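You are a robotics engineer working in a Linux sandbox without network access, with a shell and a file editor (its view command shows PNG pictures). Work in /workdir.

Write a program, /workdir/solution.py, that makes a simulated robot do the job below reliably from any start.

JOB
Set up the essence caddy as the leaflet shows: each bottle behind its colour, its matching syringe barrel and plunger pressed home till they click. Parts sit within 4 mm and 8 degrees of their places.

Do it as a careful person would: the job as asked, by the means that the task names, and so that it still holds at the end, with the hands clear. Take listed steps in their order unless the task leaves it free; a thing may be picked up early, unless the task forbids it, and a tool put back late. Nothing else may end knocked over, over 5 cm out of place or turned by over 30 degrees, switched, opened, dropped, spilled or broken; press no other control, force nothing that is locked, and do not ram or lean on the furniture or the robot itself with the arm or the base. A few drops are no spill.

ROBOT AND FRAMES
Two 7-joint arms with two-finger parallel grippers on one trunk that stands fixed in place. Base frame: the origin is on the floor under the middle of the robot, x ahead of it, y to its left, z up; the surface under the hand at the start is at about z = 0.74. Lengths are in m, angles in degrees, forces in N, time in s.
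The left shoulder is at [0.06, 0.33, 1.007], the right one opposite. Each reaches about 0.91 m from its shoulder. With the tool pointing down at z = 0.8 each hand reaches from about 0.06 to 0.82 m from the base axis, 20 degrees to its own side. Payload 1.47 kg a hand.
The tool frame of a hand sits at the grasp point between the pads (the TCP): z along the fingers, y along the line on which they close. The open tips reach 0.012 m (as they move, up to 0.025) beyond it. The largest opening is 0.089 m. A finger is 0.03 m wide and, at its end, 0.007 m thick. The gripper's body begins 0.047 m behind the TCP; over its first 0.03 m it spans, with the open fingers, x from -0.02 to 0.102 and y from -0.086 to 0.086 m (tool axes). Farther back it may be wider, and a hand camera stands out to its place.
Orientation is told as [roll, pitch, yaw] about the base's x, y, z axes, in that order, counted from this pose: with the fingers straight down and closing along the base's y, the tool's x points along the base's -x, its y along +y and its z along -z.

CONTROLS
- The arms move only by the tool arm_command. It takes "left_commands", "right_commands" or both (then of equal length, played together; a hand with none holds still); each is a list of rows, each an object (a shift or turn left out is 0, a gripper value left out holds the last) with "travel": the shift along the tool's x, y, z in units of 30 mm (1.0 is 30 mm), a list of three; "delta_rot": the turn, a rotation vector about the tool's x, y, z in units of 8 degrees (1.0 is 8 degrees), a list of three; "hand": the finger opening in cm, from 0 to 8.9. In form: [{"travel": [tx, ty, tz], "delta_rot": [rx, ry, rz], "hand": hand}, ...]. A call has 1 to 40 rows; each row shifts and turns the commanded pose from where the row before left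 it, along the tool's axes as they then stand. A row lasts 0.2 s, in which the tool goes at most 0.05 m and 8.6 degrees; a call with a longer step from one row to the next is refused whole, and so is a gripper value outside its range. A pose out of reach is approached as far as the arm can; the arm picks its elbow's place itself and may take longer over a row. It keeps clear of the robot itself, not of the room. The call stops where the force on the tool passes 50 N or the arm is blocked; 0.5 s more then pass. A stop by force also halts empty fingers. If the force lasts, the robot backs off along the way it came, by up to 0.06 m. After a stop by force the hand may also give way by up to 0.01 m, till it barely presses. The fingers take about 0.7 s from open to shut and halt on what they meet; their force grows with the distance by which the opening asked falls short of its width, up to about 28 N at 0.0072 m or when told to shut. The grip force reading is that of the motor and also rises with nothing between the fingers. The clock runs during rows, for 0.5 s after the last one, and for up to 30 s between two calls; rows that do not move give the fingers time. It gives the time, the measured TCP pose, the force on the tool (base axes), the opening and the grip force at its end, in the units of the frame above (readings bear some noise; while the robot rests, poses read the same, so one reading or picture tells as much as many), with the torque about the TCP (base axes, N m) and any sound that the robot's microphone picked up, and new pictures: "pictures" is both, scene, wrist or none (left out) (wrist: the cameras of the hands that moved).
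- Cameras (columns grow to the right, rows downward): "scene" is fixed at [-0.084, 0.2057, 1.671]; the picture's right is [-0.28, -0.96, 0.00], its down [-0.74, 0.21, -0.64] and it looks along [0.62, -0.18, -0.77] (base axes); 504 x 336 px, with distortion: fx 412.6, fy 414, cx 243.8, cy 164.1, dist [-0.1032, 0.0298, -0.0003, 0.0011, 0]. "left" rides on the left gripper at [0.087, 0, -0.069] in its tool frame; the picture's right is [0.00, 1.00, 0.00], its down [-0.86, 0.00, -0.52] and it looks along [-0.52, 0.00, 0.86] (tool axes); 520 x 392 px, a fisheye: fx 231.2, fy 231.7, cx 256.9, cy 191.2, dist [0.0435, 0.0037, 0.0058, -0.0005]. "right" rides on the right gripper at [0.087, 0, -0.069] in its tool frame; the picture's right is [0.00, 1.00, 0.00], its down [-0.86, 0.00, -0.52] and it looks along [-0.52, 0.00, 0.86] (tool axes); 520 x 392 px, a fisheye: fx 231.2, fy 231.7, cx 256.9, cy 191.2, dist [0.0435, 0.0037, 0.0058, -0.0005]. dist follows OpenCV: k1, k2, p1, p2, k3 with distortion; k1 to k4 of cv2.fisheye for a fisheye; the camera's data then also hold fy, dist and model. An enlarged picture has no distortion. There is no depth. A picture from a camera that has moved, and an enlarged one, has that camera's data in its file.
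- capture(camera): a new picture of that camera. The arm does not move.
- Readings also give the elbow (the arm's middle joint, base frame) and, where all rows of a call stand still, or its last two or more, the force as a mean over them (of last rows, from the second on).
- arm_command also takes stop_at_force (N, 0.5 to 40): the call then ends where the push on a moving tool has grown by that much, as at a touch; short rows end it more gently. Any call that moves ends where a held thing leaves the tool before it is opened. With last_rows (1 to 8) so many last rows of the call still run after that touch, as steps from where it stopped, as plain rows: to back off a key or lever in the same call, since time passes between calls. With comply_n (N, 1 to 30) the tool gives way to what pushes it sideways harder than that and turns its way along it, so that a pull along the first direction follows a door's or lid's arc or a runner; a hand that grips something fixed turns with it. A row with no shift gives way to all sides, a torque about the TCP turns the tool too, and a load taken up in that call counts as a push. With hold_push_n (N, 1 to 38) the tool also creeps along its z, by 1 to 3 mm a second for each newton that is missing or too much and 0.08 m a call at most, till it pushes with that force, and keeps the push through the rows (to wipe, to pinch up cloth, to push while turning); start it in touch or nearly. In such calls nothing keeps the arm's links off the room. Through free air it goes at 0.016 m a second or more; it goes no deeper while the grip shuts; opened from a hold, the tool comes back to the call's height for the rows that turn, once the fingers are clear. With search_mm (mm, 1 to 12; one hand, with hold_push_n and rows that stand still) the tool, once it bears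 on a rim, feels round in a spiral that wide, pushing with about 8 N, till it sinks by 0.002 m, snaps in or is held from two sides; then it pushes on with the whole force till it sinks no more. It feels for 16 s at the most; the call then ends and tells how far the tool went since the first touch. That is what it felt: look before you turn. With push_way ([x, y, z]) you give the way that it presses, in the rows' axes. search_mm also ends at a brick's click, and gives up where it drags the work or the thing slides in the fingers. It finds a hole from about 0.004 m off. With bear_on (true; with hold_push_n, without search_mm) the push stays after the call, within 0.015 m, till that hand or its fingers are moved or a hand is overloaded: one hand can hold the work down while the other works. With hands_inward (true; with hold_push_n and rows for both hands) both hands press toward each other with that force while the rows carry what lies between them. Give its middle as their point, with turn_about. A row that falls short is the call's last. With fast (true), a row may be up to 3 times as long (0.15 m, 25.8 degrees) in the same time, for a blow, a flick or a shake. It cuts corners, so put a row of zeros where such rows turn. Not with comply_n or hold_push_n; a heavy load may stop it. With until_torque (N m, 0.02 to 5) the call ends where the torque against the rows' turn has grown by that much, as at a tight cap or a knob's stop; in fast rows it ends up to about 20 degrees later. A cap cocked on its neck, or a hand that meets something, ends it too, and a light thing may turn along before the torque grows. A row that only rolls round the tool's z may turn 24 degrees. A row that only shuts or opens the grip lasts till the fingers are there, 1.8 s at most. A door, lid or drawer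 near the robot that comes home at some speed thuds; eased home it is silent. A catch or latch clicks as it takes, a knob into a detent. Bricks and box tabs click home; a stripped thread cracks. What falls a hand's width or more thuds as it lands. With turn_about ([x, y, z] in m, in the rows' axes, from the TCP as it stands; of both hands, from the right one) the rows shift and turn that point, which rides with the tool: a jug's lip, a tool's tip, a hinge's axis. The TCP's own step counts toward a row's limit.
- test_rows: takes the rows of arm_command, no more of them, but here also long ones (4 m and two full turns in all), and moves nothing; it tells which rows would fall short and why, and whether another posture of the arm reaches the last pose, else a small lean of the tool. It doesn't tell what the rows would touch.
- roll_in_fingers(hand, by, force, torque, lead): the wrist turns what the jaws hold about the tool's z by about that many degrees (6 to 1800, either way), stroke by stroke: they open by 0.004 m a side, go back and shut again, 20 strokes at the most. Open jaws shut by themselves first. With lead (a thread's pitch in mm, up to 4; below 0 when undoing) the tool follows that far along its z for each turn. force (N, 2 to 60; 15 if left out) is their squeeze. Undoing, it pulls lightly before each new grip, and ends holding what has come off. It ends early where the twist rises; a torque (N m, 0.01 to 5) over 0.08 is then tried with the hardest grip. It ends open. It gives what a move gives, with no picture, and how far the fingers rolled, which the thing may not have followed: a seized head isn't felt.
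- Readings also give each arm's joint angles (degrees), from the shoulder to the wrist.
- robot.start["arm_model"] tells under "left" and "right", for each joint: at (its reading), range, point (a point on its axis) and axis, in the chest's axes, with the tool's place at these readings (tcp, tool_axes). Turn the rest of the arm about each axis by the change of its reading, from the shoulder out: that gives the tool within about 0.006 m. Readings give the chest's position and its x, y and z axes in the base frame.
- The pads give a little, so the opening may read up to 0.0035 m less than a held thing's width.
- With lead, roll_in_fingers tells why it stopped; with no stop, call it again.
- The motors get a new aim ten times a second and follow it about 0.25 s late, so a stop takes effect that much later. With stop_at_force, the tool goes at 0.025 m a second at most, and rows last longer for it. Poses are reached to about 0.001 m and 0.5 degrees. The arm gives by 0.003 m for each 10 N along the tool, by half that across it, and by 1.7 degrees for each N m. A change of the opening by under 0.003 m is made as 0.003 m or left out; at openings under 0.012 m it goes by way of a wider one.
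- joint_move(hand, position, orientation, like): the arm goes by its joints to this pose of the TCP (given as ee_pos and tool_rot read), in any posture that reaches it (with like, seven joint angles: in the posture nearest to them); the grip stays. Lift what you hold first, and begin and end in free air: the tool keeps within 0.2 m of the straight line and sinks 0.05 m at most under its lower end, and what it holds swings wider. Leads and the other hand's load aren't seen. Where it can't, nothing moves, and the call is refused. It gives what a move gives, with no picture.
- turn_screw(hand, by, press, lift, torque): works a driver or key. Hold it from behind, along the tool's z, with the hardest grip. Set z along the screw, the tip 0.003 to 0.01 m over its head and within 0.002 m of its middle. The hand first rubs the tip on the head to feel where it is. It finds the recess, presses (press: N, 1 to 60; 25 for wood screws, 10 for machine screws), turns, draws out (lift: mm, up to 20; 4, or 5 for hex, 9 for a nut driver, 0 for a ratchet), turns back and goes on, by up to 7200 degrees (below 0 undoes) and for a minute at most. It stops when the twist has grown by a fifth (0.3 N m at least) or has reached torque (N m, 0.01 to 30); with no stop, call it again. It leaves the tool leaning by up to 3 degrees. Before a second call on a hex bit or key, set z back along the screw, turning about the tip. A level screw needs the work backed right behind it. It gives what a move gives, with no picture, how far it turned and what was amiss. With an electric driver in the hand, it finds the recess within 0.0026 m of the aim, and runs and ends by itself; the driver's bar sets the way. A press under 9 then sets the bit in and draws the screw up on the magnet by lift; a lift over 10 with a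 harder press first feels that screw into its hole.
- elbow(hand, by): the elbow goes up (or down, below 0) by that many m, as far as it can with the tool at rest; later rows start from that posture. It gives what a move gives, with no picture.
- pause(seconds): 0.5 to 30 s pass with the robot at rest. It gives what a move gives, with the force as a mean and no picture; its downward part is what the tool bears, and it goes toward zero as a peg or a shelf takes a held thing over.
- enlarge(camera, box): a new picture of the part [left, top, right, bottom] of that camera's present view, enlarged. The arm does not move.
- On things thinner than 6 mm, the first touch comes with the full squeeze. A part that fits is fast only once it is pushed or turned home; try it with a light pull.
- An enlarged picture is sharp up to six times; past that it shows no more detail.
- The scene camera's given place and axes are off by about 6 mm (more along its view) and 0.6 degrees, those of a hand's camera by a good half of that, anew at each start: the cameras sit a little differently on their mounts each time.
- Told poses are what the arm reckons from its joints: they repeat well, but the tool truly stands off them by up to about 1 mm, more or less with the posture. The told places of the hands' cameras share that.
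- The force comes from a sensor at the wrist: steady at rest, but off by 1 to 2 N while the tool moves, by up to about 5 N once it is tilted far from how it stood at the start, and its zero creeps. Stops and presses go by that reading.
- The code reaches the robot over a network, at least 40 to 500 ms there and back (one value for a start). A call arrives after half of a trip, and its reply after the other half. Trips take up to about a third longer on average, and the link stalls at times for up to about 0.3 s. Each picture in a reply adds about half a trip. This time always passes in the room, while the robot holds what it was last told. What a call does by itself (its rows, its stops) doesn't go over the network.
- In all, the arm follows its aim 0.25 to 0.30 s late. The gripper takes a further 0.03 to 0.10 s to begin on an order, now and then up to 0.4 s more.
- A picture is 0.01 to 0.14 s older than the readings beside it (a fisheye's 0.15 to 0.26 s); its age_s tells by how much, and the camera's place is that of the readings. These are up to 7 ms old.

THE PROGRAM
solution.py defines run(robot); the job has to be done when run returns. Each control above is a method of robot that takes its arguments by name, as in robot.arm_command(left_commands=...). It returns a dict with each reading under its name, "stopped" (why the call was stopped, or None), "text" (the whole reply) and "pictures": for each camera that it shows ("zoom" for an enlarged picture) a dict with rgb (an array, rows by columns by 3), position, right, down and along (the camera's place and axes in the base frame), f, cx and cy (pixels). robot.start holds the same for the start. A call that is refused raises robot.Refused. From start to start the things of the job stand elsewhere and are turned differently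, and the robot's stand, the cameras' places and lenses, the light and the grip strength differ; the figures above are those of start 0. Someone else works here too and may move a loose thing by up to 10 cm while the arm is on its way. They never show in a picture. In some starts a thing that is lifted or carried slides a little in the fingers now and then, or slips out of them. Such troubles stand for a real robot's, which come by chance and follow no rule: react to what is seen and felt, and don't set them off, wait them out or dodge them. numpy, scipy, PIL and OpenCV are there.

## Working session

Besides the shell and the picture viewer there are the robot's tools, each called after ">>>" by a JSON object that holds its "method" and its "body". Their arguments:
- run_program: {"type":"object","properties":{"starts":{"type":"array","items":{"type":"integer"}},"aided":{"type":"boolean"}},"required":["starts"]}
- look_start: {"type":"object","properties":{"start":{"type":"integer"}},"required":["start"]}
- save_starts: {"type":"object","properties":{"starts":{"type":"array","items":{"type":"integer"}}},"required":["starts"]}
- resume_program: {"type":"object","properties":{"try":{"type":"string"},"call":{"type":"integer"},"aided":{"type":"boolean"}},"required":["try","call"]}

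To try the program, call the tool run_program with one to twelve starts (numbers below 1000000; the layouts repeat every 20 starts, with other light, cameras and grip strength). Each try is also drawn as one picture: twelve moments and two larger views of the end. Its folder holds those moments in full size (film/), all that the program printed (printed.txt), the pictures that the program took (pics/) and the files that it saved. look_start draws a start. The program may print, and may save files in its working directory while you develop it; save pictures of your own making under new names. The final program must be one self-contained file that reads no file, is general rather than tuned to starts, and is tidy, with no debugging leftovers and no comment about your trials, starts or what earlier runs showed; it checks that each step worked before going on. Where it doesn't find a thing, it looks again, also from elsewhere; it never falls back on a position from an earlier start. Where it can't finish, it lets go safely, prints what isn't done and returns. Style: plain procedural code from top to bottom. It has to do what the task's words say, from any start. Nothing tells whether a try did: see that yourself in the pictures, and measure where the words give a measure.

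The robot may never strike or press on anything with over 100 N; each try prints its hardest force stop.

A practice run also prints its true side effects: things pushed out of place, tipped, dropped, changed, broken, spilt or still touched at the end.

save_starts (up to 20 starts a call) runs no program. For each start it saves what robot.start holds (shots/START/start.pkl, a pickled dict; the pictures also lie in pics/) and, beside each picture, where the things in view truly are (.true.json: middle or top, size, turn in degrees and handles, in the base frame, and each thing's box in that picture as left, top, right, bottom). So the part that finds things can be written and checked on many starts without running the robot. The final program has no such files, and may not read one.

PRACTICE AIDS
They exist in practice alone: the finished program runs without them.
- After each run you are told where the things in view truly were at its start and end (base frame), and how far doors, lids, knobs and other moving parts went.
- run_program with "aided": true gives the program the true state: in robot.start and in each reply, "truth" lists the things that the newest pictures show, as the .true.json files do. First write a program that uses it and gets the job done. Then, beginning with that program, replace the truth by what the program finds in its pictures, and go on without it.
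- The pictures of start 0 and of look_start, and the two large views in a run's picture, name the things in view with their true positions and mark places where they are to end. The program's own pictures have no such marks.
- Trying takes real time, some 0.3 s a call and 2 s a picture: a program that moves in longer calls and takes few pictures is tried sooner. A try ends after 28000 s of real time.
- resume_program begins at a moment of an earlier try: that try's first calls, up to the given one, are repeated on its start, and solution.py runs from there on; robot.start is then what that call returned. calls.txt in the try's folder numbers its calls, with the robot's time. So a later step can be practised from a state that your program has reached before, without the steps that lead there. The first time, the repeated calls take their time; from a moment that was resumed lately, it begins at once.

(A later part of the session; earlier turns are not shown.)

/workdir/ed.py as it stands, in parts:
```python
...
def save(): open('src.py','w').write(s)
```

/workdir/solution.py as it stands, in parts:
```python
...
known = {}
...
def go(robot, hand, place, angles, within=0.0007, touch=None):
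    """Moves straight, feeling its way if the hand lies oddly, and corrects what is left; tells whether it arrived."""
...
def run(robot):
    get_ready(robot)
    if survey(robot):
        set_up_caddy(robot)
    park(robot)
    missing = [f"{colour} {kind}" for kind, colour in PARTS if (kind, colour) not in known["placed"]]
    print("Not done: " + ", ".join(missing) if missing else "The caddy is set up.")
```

```bash
cd /workdir; sed -n 800,1160p solution.py
```

```text
    """Looks for the caddy from one place after another; tells whether it was found."""
    before = known["caddy"]
    for x, y, tilt in LOOKOUTS:
        travel(robot, hand, np.array([x, y * SIDE[hand], HIGH]), (0, 0, tilt))
        known["caddy"] = spot_caddy(look(robot, hand))
        if known["caddy"] is not None and measure_caddy(robot, hand):
            return True
    known["caddy"] = before
    return False


def check_caddy(robot, hand):
    """Looks whether the caddy still stands where it did, else finds it anew; tells whether its place is known."""
    view_from_above(robot, hand, caddy_point(0, 0, CADDY_TOP), 0.98)
    return measure_caddy(robot, hand) or find_caddy(robot, hand)


def calibrate(robot, hand):
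    """Finds how the hand's camera sits on its mount, from three views of the caddy."""
    views = []
    for x, off in ((-0.05, 55), (0.0, 0), (0.05, -55)):
        view_from_above(robot, hand, caddy_point(0, 0, CADDY_TOP) + x * caddy_ways()[0], 0.94, off)
        views.append(look_closely(robot, hand, caddy_corners(), 0.015))
    caddy, mount, share = fit_caddy(views, known["caddy"], np.zeros(6), 0.001)
    if share > 0.7:
        known["caddy"], known["mount"][hand] = caddy, mount
    return share > 0.7


def at_home(robot, part):
    """Tells whether a part's top shows right over its place in the caddy."""
    hand, goal = HAND_FOR[part[0]], home_top(part)
    view_from_above(robot, hand, goal, goal[2] + 0.09)
    return shows_at(robot, hand, part, goal, 0.55)


def find_standing(robot, hand, views, part, middle, tried):
    """Checks from above the places where a part seems to stand; gives its (top, axis) or None."""
    for top in spot_standing(views, part, middle):
        taken = [other for other, _ in known["parts"].values()] + [other for name, other in tried if name == part]
        if all(np.linalg.norm((top - other)[:2]) > 0.015 for other in taken):
            tried.append((part, top))
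            view_from_above(robot, hand, top, 1.04)
            top = measure_top(robot, hand, part, top)
            if top is not None:
                return top, UP
    return None


def find_fallen(robot, hand, views, part, middle):
    """Checks from three sides the places where a part seems to have fallen; gives its (top, axis) or None."""
    left, away = caddy_ways()
    ruled_out, doubted = list(known["parts"].items()), []
    for _ in range(3):
        score, top, axis = spot_fallen(views, part, middle, 0.3, ruled_out + doubted, np.geomspace(0.004, 0.0015, 12))
        if score < 0.33:
            return None
        doubted.append((part, (top, axis)))
        place, closer = top - size(part)[1] / 2 * axis, []
        for along, across in ((0.11, -0.07), (0, 0.11), (-0.11, -0.07)):
            view_from_above(robot, hand, place + along * left + across * away, 1.02)
            closer.append(look_closely(robot, hand, [place], 0.085))
        score, top, axis = spot_fallen(closer, part, place, 0.07, ruled_out, np.geomspace(0.003, 0.0007, 22))
        if score > 0.45:
            return settle(part, top, axis)
    return None


def search(robot, hand, middle, lost=None):
    """Looks round a place, near and then wide, for a hand's waiting parts; a lost one may have fallen."""
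    parts = [part for part in PARTS if HAND_FOR[part[0]] == hand and part not in known["placed"]]
    before = {part: known["parts"].pop(part) for part in parts if part in known["parts"]}
    left, away = caddy_ways()
    middle = middle - max((middle - caddy_point(0, 0, 0)) @ away - 0.05, 0) * away
    views, tried = [], []
    set_fingers(robot, hand, WIDE_OPEN)
    for ring in (((0.1, -0.04), (0, 0.05), (-0.1, -0.04)), ((-0.24, 0.03), (0, -0.12), (0.24, 0.03))):
        for along, across in ring:
            view_from_above(robot, hand, middle + along * left + across * away, 1.05)
            views.append(look(robot, hand))
        for part in sorted(set(parts) - set(known["parts"]), key=lambda part: (part == lost, part)):
            pose = find_standing(robot, hand, views, part, middle, tried) or before.get(part)
            if pose is None and part == lost:
                pose = find_fallen(robot, hand, views, part, middle)
            if pose is not None:
                known["parts"][part], known["seen"][part] = pose, pose[0]
        if all(part in known["parts"] for part in ([lost] if lost else parts)):
            return


# ---------------------------------------------------------------- handling

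def holds(hand, part):
    """Tells whether the fingers have halted on something as wide as that part."""
    return known["opening"] + 0.003 < known["reply"][hand + "_grip_width"] < girth(part) + 0.003


def let_go(robot, hand, part, grip):
    """Opens the fingers and lifts them clear."""
    set_fingers(robot, hand, girth(part) + 0.014)
    slide(robot, hand, [((max(grip[0] @ grip[1], 0) + 0.049) * UP, 0.012)])


def take(robot, part, hold, angles):
    """Grips a part; gives the grip, which is its top and its axis in the tool frame, or None if that fails."""
    hand, axes = HAND_FOR[part[0]], tool_axes(angles)
    top, axis = known["parts"][part]
    if upright(axis):
        arrived = travel(robot, hand, under_camera(top, axes, safe_level(top, top, 0.03)), angles)
        top = measure_top(robot, hand, part, top) if arrived else None
        if top is None:
            return None
    set_fingers(robot, hand, opening_for(part, hold))
    place, above = grip_place(top, axis, hold, axes), (hold[0] + 0.034) * unit(UP - axes[2, 1] * axes[:, 1])
    if not (travel(robot, hand, place + above, angles) and go(robot, hand, place + above, angles)):
        return None
    if upright(axis) and top[2] - size(part)[1] < TABLE + 0.01 and not shows_at(robot, hand, part, top, 0.2):
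        return None
    if not (slide(robot, hand, [(-above, 0.003)], touch=4) and go(robot, hand, place, angles, 0.001)):
        slide(robot, hand, [(0.002 * unit(above), 0.002)])
    if np.linalg.norm(tool_pose(hand)[0] - place) < 0.005:
        set_fingers(robot, hand, width_at(part, hold) - 0.009)
        if holds(hand, part):
            here, axes = tool_pose(hand)
            return np.array([top - here, axis]) @ axes
        set_fingers(robot, hand, opening_for(part, hold))
    slide(robot, hand, [(above, 0.012)])
    return None


def foot_of(hand, part, grip):
    place, axes = tool_pose(hand)
    return place + axes @ (grip[0] - size(part)[1] * grip[1])


def place_for(part, grip, foot, angles):
    """Where the hand stands, turned like that, when the foot of the part it holds is at `foot`."""
    return foot - tool_axes(angles) @ (grip[0] - size(part)[1] * grip[1])


def carry(robot, part, grip, foot, angles):
    """Takes a bottle to a place slowly, low and round the other things, and keeps the grip up to date if it slides."""
    hand = HAND_FOR[part[0]]
    start, first = foot_of(hand, part, grip), hand_angles(hand)
    _, corners = way_round(start, foot, [top for top, _ in known["parts"].values()])
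    level, turning = max(start[2], foot[2]), np.abs(angles - first)[1:].max() > 3
    if corners is None or turning:
        level, corners = safe_level(start, foot, 0.035 * turning), [foot[:2]]
    stops = [start[:2]]
    for corner in corners:
        stops += list(np.linspace(stops[-1], corner, int(np.linalg.norm(corner - stops[-1]) / 0.08) + 2)[1:])
    for stop, turned in zip(stops, np.linspace(first, angles, len(stops))):
        place = place_for(part, grip, np.r_[stop, level], turned)
        if not (go(robot, hand, place, turned, 0.004, touch=6) and holds(hand, part)):
            return False
        if slid := measure_slide(robot, hand, part, grip):
            grip[0] -= slid * grip[1]
            slide(robot, hand, [(slid * UP, 0.005)])
    return go(robot, hand, place_for(part, grip, foot, angles), angles, touch=6) and holds(hand, part)


def push_on(hand, idle):
    """The force on the hand, beyond an idle reading."""
    return np.array(known["reply"][hand + "_contact_force"]) - idle


def set_down(robot, part, grip, floor):
    """Lowers the held part till its foot bears, giving way to a rim that it brushes; gives the foot's height."""
    hand = HAND_FOR[part[0]]
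    idle = push_on(hand, 0)
    slide(robot, hand, [((floor + 0.004 - foot_of(hand, part, grip)[2]) * UP, 0.002), (-0.006 * UP, 0.001)], touch=3)
    for _ in range(25):
        if foot_of(hand, part, grip)[2] < floor + 0.002 or push_on(hand, idle)[2] > 6 or not holds(hand, part):
            break
        slide(robot, hand, [(np.r_[0.00012 * push_on(hand, idle)[:2], -0.0015], 0.001)])
    slide(robot, hand, [(0.0003 * max(push_on(hand, idle)[2] - 1, 0) * UP, 0.001)])
    return foot_of(hand, part, grip)[2]


def press(robot, hand):
    """Pushes straight down, steering against the arm's give, till it clicks; then takes the load off."""
    start = tool_pose(hand)[0]
    idle = push_on(hand, 0)
    sent = np.zeros(3)
    while not known["clicked"] and push_on(hand, idle)[2] < 24 and sent[2] > -0.035:
        step = np.r_[(start - tool_pose(hand)[0])[:2], -0.003]
        slide(robot, hand, [(step, 0.002)])
        sent += step
    sunk = (tool_pose(hand)[0] - start)[2]
    slide(robot, hand, [(sunk * UP - sent, 0.002)])
    return known["clicked"]


def feel_in(robot, part, grip, angles, mouth, floor, to_click=False):
    """Lowers the held part into a mouth, trying round about while it meets the rim; tells whether it went in."""
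    hand = HAND_FOR[part[0]]
    known["clicked"] = False
    for probe in PROBES:
        over = np.r_[(mouth + 0.0025 * turn(np.radians(angles[0])) @ probe)[:2], foot_of(hand, part, grip)[2]]
        if not (go(robot, hand, place_for(part, grip, over, angles), angles) and holds(hand, part)):
            return False
        foot = set_down(robot, part, grip, floor)
        if press(robot, hand) if to_click else foot < mouth[2] - 0.007:
            return True
        slide(robot, hand, [((0.025 if part[0] == "bottle" else 0.008) * UP, 0.004)])
    return False


def put_bottle(robot, part, grip, angles):
    """Stands the held bottle in its well; tells whether it is there."""
    hand, mouth = HAND_FOR[part[0]], np.r_[home_top(part)[:2], CADDY_TOP]
    if not (carry(robot, part, grip, mouth + 0.025 * UP, angles)
            and feel_in(robot, part, grip, angles, mouth, HOME_FOOT["bottle"])):
        return False
    let_go(robot, hand, part, grip)
    return check_caddy(robot, hand) and at_home(robot, part)


def bring_over(robot, part, grip, angles):
    """Brings the held part over its mouth, measured anew unless the part hides it; gives that mouth, or None."""
    hand, length = HAND_FOR[part[0]], size(part)[1]
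    mouth = home_top(part_under(part))
    level = max(mouth[2] + length + 0.03, safe_level(mouth, mouth, length + 0.005))
    if not (slide(robot, hand, [(0.045 * UP, 0.008)])
            and travel(robot, hand, under_camera(mouth, tool_axes(angles), level), angles, length + 0.005)):
        return None
    if np.linalg.norm(grip[0]) < 0.025 and -1 < angles[2] < 61:
        mouth = measure_top(robot, hand, part_under(part), mouth, 0.012)
        if mouth is None:
            return None
    over = place_for(part, grip, mouth + 0.02 * UP, angles)
    arrived = go(robot, hand, np.r_[over[:2], level], angles, 0.002) and go(robot, hand, over, angles)
    return mouth if arrived else None


def put_barrel(robot, part, grip, angles):
    """Presses the held barrel into its bottle; tells whether it clicked."""
    mouth = bring_over(robot, part, grip, angles)
    if mouth is None or not feel_in(robot, part, grip, angles, mouth, HOME_FOOT["barrel"], to_click=True):
        return False
    let_go(robot, HAND_FOR[part[0]], part, grip)
    return True


def push_home(robot, part, top):
    """Pushes with the shut fingertips on a part whose top is at that place or under it; tells whether it clicked."""
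    hand = HAND_FOR[part[0]]
    angles = min(best_put(part, PLAIN_HOLD[part[0]], tilt, 0) for tilt in range(0, 61, 5))[1]
    place = top + 0.002 * UP - tool_axes(angles) @ [-0.013, 0, FINGER_TIP]
    set_fingers(robot, hand, 0)
    if not (travel(robot, hand, place + 0.02 * UP, angles) and go(robot, hand, place, angles)):
        return False
    known["clicked"] = False
    slide(robot, hand, [((home_top(part)[2] + 0.005 - top[2]) * UP, 0.002)], touch=4)
    clicked = press(robot, hand)
    slide(robot, hand, [(0.03 * UP, 0.01)])
    return clicked


def put_plunger(robot, part, grip, angles):
    """Starts the held plunger in its barrel and pushes it home; tells whether it clicked."""
    hand = HAND_FOR[part[0]]
    mouth = bring_over(robot, part, grip, angles)
    if mouth is None:
        return False
    fingers = (hand_outline(0)[:30] @ tool_axes(angles)[2]).min() + place_for(part, grip, np.zeros(3), angles)[2]
    if not feel_in(robot, part, grip, angles, mouth, max(HOME_FOOT["plunger"] + 0.017, mouth[2] + 0.007 - fingers)):
        return False
    top = np.r_[mouth[:2], foot_of(hand, part, grip)[2] + size(part)[1]]
    let_go(robot, hand, part, grip)
    return push_home(robot, part, top)


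def put_back(robot, part, grip, foot, angles):
    """Returns a part that would not go in to where it was taken from."""
    hand, length = HAND_FOR[part[0]], size(part)[1]
    if part[0] == "bottle":
        if carry(robot, part, grip, np.r_[foot[:2], max(foot[2], CADDY_TOP) + 0.035], angles) or holds(hand, part):
            set_down(robot, part, grip, foot[2])
    elif slide(robot, hand, [(0.03 * UP, 0.005)]):
        if travel(robot, hand, place_for(part, grip, foot + 0.055 * UP, angles), angles, length + 0.005):
            feel_in(robot, part, grip, angles, foot + 0.034 * UP, foot[2])


def install(robot, part):
    """One go at a part, from finding it to seeing it home; tells whether it is."""
    hand, lost = HAND_FOR[part[0]], part not in known["parts"]
    park(robot)
    if (lost or part[0] == "bottle") and not check_caddy(robot, hand):
        return False
    if lost and at_home(robot, part):
        return part[0] == "bottle" or push_home(robot, part, home_top(part) + 0.03 * UP)
    if lost:
        search(robot, hand, known["seen"][part], part)
    if part not in known["parts"]:
        return False
    cost, hold, take_angles, put_angles = choose_hold(part)
    grip = take(robot, part, hold, take_angles) if cost < 300 else None
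    del known["parts"][part]
    if grip is None:
        return False
    origin = foot_of(hand, part, grip)
    if {"bottle": put_bottle, "barrel": put_barrel, "plunger": put_plunger}[part[0]](robot, part, grip, put_angles):
        return True
    if holds(hand, part):
        put_back(robot, part, grip, origin, take_angles)
    known["seen"][part] = foot_of(hand, part, grip)
    let_go(robot, hand, part, grip)
    return False


def get_ready(robot):
    """Learns the cameras' colours and lenses from the first pictures and takes both hands up and aside."""
    start = robot.start
    known.update(reply=start, heading={}, clicked=False, white={}, lens={}, mount={},
                 caddy=None, parts={}, seen={}, placed=[], tried=[])
    for hand in SIDE:
        picture = start["pictures"][hand]
        known["white"][hand] = np.median(picture["rgb"][365:385, 200:320], axis=(0, 1)) * [1.03, 1, 0.98] + 1
        known["mount"][hand] = np.zeros(6)
        known["lens"][hand] = make_view(hand, picture)
        known["heading"][hand] = 180 * SIDE[hand] * np.sign(start[hand + "_joint angles"][6])
        here = tool_pose(hand)[0]
        go(robot, hand, np.array([min(here[0], 0.45), here[1], HIGH]), hand_angles(hand), 0.01)
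    park(robot)


def survey(robot):
    """Finds the caddy, how the cameras sit, the parts and their block; tells whether the work can begin."""
    if not find_caddy(robot, "right"):
        return False
    for hand in ("right", "left"):
        if not (calibrate(robot, hand) or find_caddy(robot, hand) and calibrate(robot, hand)):
            return False
        middle = caddy_point(0, 0, TABLE) + 0.22 * SIDE[hand] * caddy_ways()[0]
        known["seen"].update({part: middle for part in PARTS if HAND_FOR[part[0]] == hand})
        search(robot, hand, middle)
        park(robot)
    stored = np.array([known["seen"][part][:2] for part in SYRINGE_PARTS])
    lengthwise = np.linalg.svd(stored - stored.mean(axis=0))[2][0]
    known["block"] = np.r_[stored.mean(axis=0), np.arctan2(lengthwise[1], lengthwise[0])]
    return True


def set_up_caddy(robot):
    """Puts the parts in, in the leaflet's order; what won't go in gets a second turn at the end."""
    bottles = min(permutations(BOTTLES), key=cost_of_order)
    for part in 2 * [*bottles, *SYRINGE_PARTS]:
        due = part not in known["placed"] and (part in BOTTLES or part_under(part) in known["placed"])
        if due and any(install(robot, part) for _ in range(4)):
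            known["placed"].append(part)
            known["parts"][part] = home_top(part), UP


def run(robot):
    get_ready(robot)
    if survey(robot):
        set_up_caddy(robot)
    park(robot)
    missing = [f"{colour} {kind}" for kind, colour in PARTS if (kind, colour) not in known["placed"]]
    print("Not done: " + ", ".join(missing) if missing else "The caddy is set up.")
```

```bash
cd /workdir; python3 -c "
from PIL import Image
import glob
W=Image.new('RGB',(1280,1200))
for i,s in enumerate((1002,1004,1007)):
    fs=sorted(glob.glob(f'runs/033_start{s}/film/*.png'))
    for j,f in enumerate(fs[-2:]):
        W.paste(Image.open(f).convert('RGB'),(640*j,400*i))
W.save('/tmp/hid.png')
"
```

```text
(no output)
```

View /tmp/hid.png

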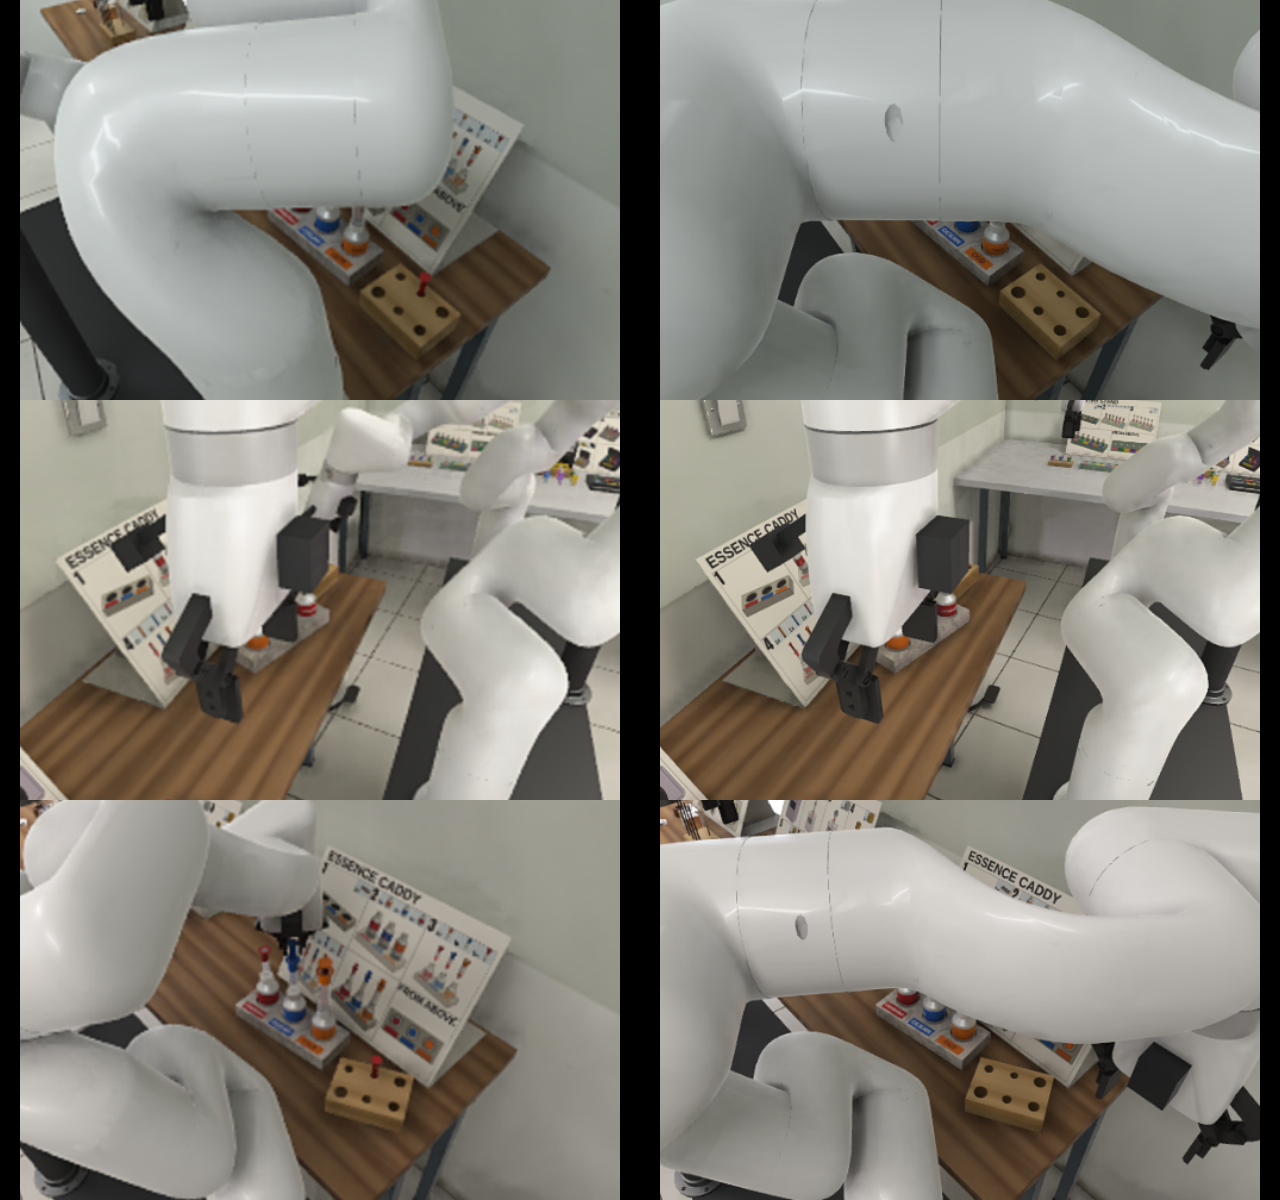

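```bash
cd /workdir; python3 - <<'E'
s=open('final_v4.py').read()
i=s.index('def run(robot):')
s=s[:i]+'''def run(robot):
    start = robot.start
    known.update(reply=start, heading={"left": 0, "right": 0}, clicked=False, parts={})
    go(robot, "right", np.array([0.36, -0.05, 1.10]), (0, 0, 30), 0.01)
    reply = robot.capture(camera="right")
    for t in reply.get("truth", []):
        print(t)
'''
open('look_end.py','w').write(s)
open('solution.py','w').write(s)
E
tail -9 solution.py
```

```text
def run(robot):
    start = robot.start
    known.update(reply=start, heading={"left": 0, "right": 0}, clicked=False, parts={})
    go(robot, "right", np.array([0.36, -0.05, 1.10]), (0, 0, 30), 0.01)
    reply = robot.capture(camera="right")
    for t in reply.get("truth", []):
        print(t)
```

>>> {"method": "resume_program", "body": {"try": "033_start1004", "call": 451, "aided": true}}

```text
start 1004: the program ran to its end; ended at 689 s after 2 calls; force stops 0; side effects: none; picture: runs/034_start1004/film.png
truly, at the start (base frame, m): marble essence caddy middle [0.456, 0.043, 0.755], turned 71.0 degrees; red essence bottle middle [0.362, 0.265, 0.784], turned -67.0 degrees; blue essence bottle middle [0.441, 0.24, 0.784], turned 149.0 degrees; orange essence bottle middle [0.393, 0.336, 0.784], turned 13.0 degrees; red syringe barrel middle [0.448, -0.169, 0.782], turned -98.0 degrees; red syringe plunger middle [0.5, -0.177, 0.785], turned -98.0 degrees; blue syringe barrel middle [0.442, -0.215, 0.79], turned -98.0 degrees; blue syringe plunger middle [0.507, -0.132, 0.793], turned -98.0 degrees; orange syringe barrel middle [0.455, -0.124, 0.796], turned -98.0 degrees; orange syringe plunger middle [0.493, -0.223, 0.799], turned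 -98.0 degrees; essence caddy leaflet middle [0.653, 0.096, 0.873], turned -89.0 degrees; syringe block middle [0.474, -0.173, 0.76], turned -98.0 degrees; light switch rocker middle [0.785, 0.1, 1.193], turned to 7.0 degrees (shut -7.0, open 7.0)
truly, at the end (base frame, m): marble essence caddy middle [0.456, 0.043, 0.755], turned 71.0 degrees; red essence bottle middle [0.423, -0.023, 0.792], turned -128.0 degrees; blue essence bottle middle [0.446, 0.046, 0.792], turned 83.0 degrees; orange essence bottle middle [0.47, 0.114, 0.792], turned -37.0 degrees; red syringe barrel middle [0.423, -0.023, 0.862], turned -33.0 degrees; red syringe plunger middle [0.423, -0.023, 0.878], turned -38.0 degrees; blue syringe barrel middle [0.446, 0.046, 0.87], turned -49.0 degrees; blue syringe plunger middle [0.446, 0.046, 0.886], turned -122.0 degrees; orange syringe barrel middle [0.47, 0.114, 0.876], turned -22.0 degrees; orange syringe plunger middle [0.47, 0.114, 0.892], turned -38.0 degrees; scrap tray middle [0.395, 0.53, 0.752], turned -90.0 degrees; white spray pump middle [0.505, 0.58, 0.802], turned -90.0 degrees; syringe block middle [0.474, -0.173, 0.76], turned -98.0 degrees; pump block middle [0.505, 0.58, 0.786], turned -90.0 degrees; essence caddy leaflet middle [0.653, 0.096, 0.873], turned -89.0 degrees; perfume flacon middle [0.49, 0.72, 0.787], turned -90.0 degrees
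truly, parts that move: light switch rocker turns from -7 (shut) to 7 (open) degrees: 7 at the start, 7 to 7 on the way, 7 at the end
{'name': 'marble essence caddy', 'centre': [0.456, 0.043, 0.755], 'size': [0.226, 0.088, 0.03], 'yaw': 71.0, 'tilt': 0, 'foot_top_z': [0.74, 0.77]}
{'name': 'red essence bottle', 'centre': [0.423, -0.023, 0.792], 'size': [0.045, 0.045, 0.088], 'yaw': -128.0, 'tilt': 0, 'foot_top_z': [0.748, 0.836]}
{'name': 'blue essence bottle', 'centre': [0.446, 0.046, 0.792], 'size': [0.045, 0.045, 0.088], 'yaw': 83.0, 'tilt': 0, 'foot_top_z': [0.748, 0.836]}
{'name': 'orange essence bottle', 'centre': [0.47, 0.114, 0.792], 'size': [0.045, 0.045, 0.088], 'yaw': -37.0, 'tilt': 0, 'foot_top_z': [0.748, 0.836]}
{'name': 'red syringe barrel', 'centre': [0.423, -0.023, 0.862], 'size': [0.024, 0.023, 0.072], 'yaw': -33.0, 'tilt': 0, 'foot_top_z': [0.826, 0.898]}
{'name': 'red syringe plunger', 'centre': [0.423, -0.023, 0.878], 'size': [0.018, 0.018, 0.078], 'yaw': -38.0, 'tilt': 0, 'foot_top_z': [0.839, 0.917]}
{'name': 'blue syringe barrel', 'centre': [0.446, 0.046, 0.87], 'size': [0.027, 0.026, 0.088], 'yaw': -49.0, 'tilt': 0, 'foot_top_z': [0.826, 0.914]}
{'name': 'blue syringe plunger', 'centre': [0.446, 0.046, 0.886], 'size': [0.021, 0.021, 0.094], 'yaw': -122.0, 'tilt': 0, 'foot_top_z': [0.839, 0.933]}
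{'name': 'orange syringe barrel', 'centre': [0.47, 0.114, 0.876], 'size': [0.032, 0.03, 0.1], 'yaw': -22.0, 'tilt': 0, 'foot_top_z': [0.826, 0.926]}
{'name': 'orange syringe plunger', 'centre': [0.47, 0.114, 0.892], 'size': [0.026, 0.026, 0.106], 'yaw': -38.0, 'tilt': 0, 'foot_top_z': [0.839, 0.945]}
{'name': 'scrap tray', 'centre': [0.395, 0.53, 0.752], 'size': [0.15, 0.085, 0.024], 'yaw': -90.0, 'tilt': 0, 'foot_top_z': [0.74, 0.764]}
{'name': 'white spray pump', 'centre': [0.505, 0.58, 0.802], 'size': [0.018, 0.018, 0.104], 'yaw': -90.0, 'tilt': 0, 'foot_top_z': [0.75, 0.854]}
{'name': 'syringe block', 'centre': [0.474, -0.173, 0.76], 'size': [0.134, 0.094, 0.04], 'yaw': -98.0, 'tilt': 0, 'foot_top_z': [0.74, 0.78]}
{'name': 'pump block', 'centre': [0.505, 0.58, 0.786], 'size': [0.055, 0.055, 0.092], 'yaw': -90.0, 'tilt': 0, 'foot_top_z': [0.74, 0.832]}
{'name': 'essence caddy leaflet', 'centre': [0.653, 0.096, 0.873], 'size': [0.42, 0.193, 0.265], 'yaw': -89.0, 'tilt': 0, 'foot_top_z': [0.74, 1.005]}
{'name': 'perfume flacon', 'centre': [0.49, 0.72, 0.787], 'size': [0.058, 0.036, 0.094], 'yaw': -90.0, 'tilt': 0, 'foot_top_z': [0.74, 0.834]}
```

>>> {"method": "resume_program", "body": {"try": "033_start1002", "call": 429}}

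```text
start 1002: the program ran to its end; ended at 688 s after 2 calls; force stops 0; side effects: none; picture: runs/035_start1002/film.png
truly, at the start (base frame, m): marble essence caddy middle [0.364, 0.038, 0.755], turned -84.0 degrees; red essence bottle middle [0.307, 0.219, 0.784], turned 157.0 degrees; blue essence bottle middle [0.383, 0.204, 0.784], turned 70.0 degrees; orange essence bottle middle [0.443, 0.398, 0.784], turned 90.0 degrees; red syringe barrel middle [0.345, -0.185, 0.782], turned -88.0 degrees; red syringe plunger middle [0.397, -0.183, 0.785], turned -88.0 degrees; blue syringe barrel middle [0.347, -0.231, 0.79], turned -88.0 degrees; blue syringe plunger middle [0.395, -0.137, 0.793], turned -88.0 degrees; orange syringe barrel middle [0.343, -0.139, 0.796], turned -88.0 degrees; orange syringe plunger middle [0.399, -0.229, 0.799], turned -88.0 degrees; essence caddy leaflet middle [0.561, 0.06, 0.873], turned -90.0 degrees; syringe block middle [0.371, -0.184, 0.76], turned -88.0 degrees
truly, at the end (base frame, m): marble essence caddy middle [0.364, 0.038, 0.755], turned -84.0 degrees; red essence bottle middle [0.369, 0.11, 0.792], turned -172.0 degrees; blue essence bottle middle [0.376, 0.039, 0.792], turned 70.0 degrees; orange essence bottle middle [0.383, -0.034, 0.792], turned -30.0 degrees; red syringe barrel middle [0.369, 0.11, 0.862], turned -22.0 degrees; red syringe plunger middle [0.369, 0.11, 0.878], turned -34.0 degrees; blue syringe barrel middle [0.376, 0.039, 0.87], turned 7.0 degrees; blue syringe plunger middle [0.376, 0.039, 0.886], turned -103.0 degrees; orange syringe barrel middle [0.383, -0.034, 0.876], turned -22.0 degrees; orange syringe plunger middle [0.383, -0.034, 0.892], turned -114.0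 degrees; white spray pump middle [0.405, 0.58, 0.802], turned -90.0 degrees; scrap tray middle [0.295, 0.53, 0.752], turned -90.0 degrees; pump block middle [0.405, 0.58, 0.786], turned -90.0 degrees; essence caddy leaflet middle [0.561, 0.06, 0.873], turned -90.0 degrees; syringe block middle [0.371, -0.184, 0.76], turned -88.0 degrees; perfume flacon middle [0.39, 0.72, 0.787], turned -90.0 degrees
```

>>> {"method": "resume_program", "body": {"try": "033_start1007", "call": 453}}

```text
start 1007: the program ran to its end; ended at 817 s after 2 calls; force stops 0; side effects: none; picture: runs/036_start1007/film.png
truly, at the start (base frame, m): marble essence caddy middle [0.378, -0.022, 0.755], turned -83.0 degrees; red essence bottle middle [0.313, 0.164, 0.784], turned 125.0 degrees; blue essence bottle middle [0.469, 0.174, 0.784], turned -76.0 degrees; orange essence bottle middle [0.363, 0.286, 0.784], turned -81.0 degrees; red syringe barrel middle [0.34, -0.256, 0.782], turned -62.0 degrees; red syringe plunger middle [0.386, -0.231, 0.785], turned -62.0 degrees; blue syringe barrel middle [0.362, -0.296, 0.79], turned -62.0 degrees; blue syringe plunger middle [0.365, -0.191, 0.793], turned -62.0 degrees; orange syringe barrel middle [0.319, -0.215, 0.796], turned -62.0 degrees; orange syringe plunger middle [0.408, -0.272, 0.799], turned -62.0 degrees; light switch rocker middle [0.686, 0.0, 1.193], turned to 7.0 degrees (shut -7.0, open 7.0); essence caddy leaflet middle [0.555, -0.093, 0.873], turned -90.0 degrees; syringe block middle [0.363, -0.244, 0.76], turned -62.0 degrees
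truly, at the end (base frame, m): marble essence caddy middle [0.378, -0.022, 0.755], turned -83.0 degrees; red essence bottle middle [0.38, 0.051, 0.792], turned 156.0 degrees; blue essence bottle middle [0.389, -0.02, 0.792], turned -135.0 degrees; orange essence bottle middle [0.399, -0.092, 0.792], turned -173.0 degrees; red syringe barrel middle [0.38, 0.051, 0.862], turned 48.0 degrees; red syringe plunger middle [0.38, 0.051, 0.878], turned 10.0 degrees; blue syringe barrel middle [0.389, -0.02, 0.87], turned 58.0 degrees; blue syringe plunger middle [0.389, -0.02, 0.886], turned 5.0 degrees; orange syringe barrel middle [0.399, -0.092, 0.876], turned -122.0 degrees; orange syringe plunger middle [0.399, -0.092, 0.892], turned -2.0 degrees; white spray pump middle [0.405, 0.48, 0.802], turned -90.0 degrees; pump block middle [0.405, 0.48, 0.786], turned -90.0 degrees; essence caddy leaflet middle [0.555, -0.093, 0.873], turned -90.0 degrees; scrap tray middle [0.295, 0.43, 0.752], turned -90.0 degrees; perfume flacon middle [0.39, 0.62, 0.787], turned -90.0 degrees; syringe block middle [0.363, -0.244, 0.76], turned -62.0 degrees
truly, parts that move: light switch rocker turns from -7 (shut) to 7 (open) degrees: 7 at the start, 7 to 7 on the way, 7 at the end
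```

```bash
cd /workdir; cp final_v4.py solution.py; cmp solution.py final_v4.py && echo restored
```

```text
restored
```

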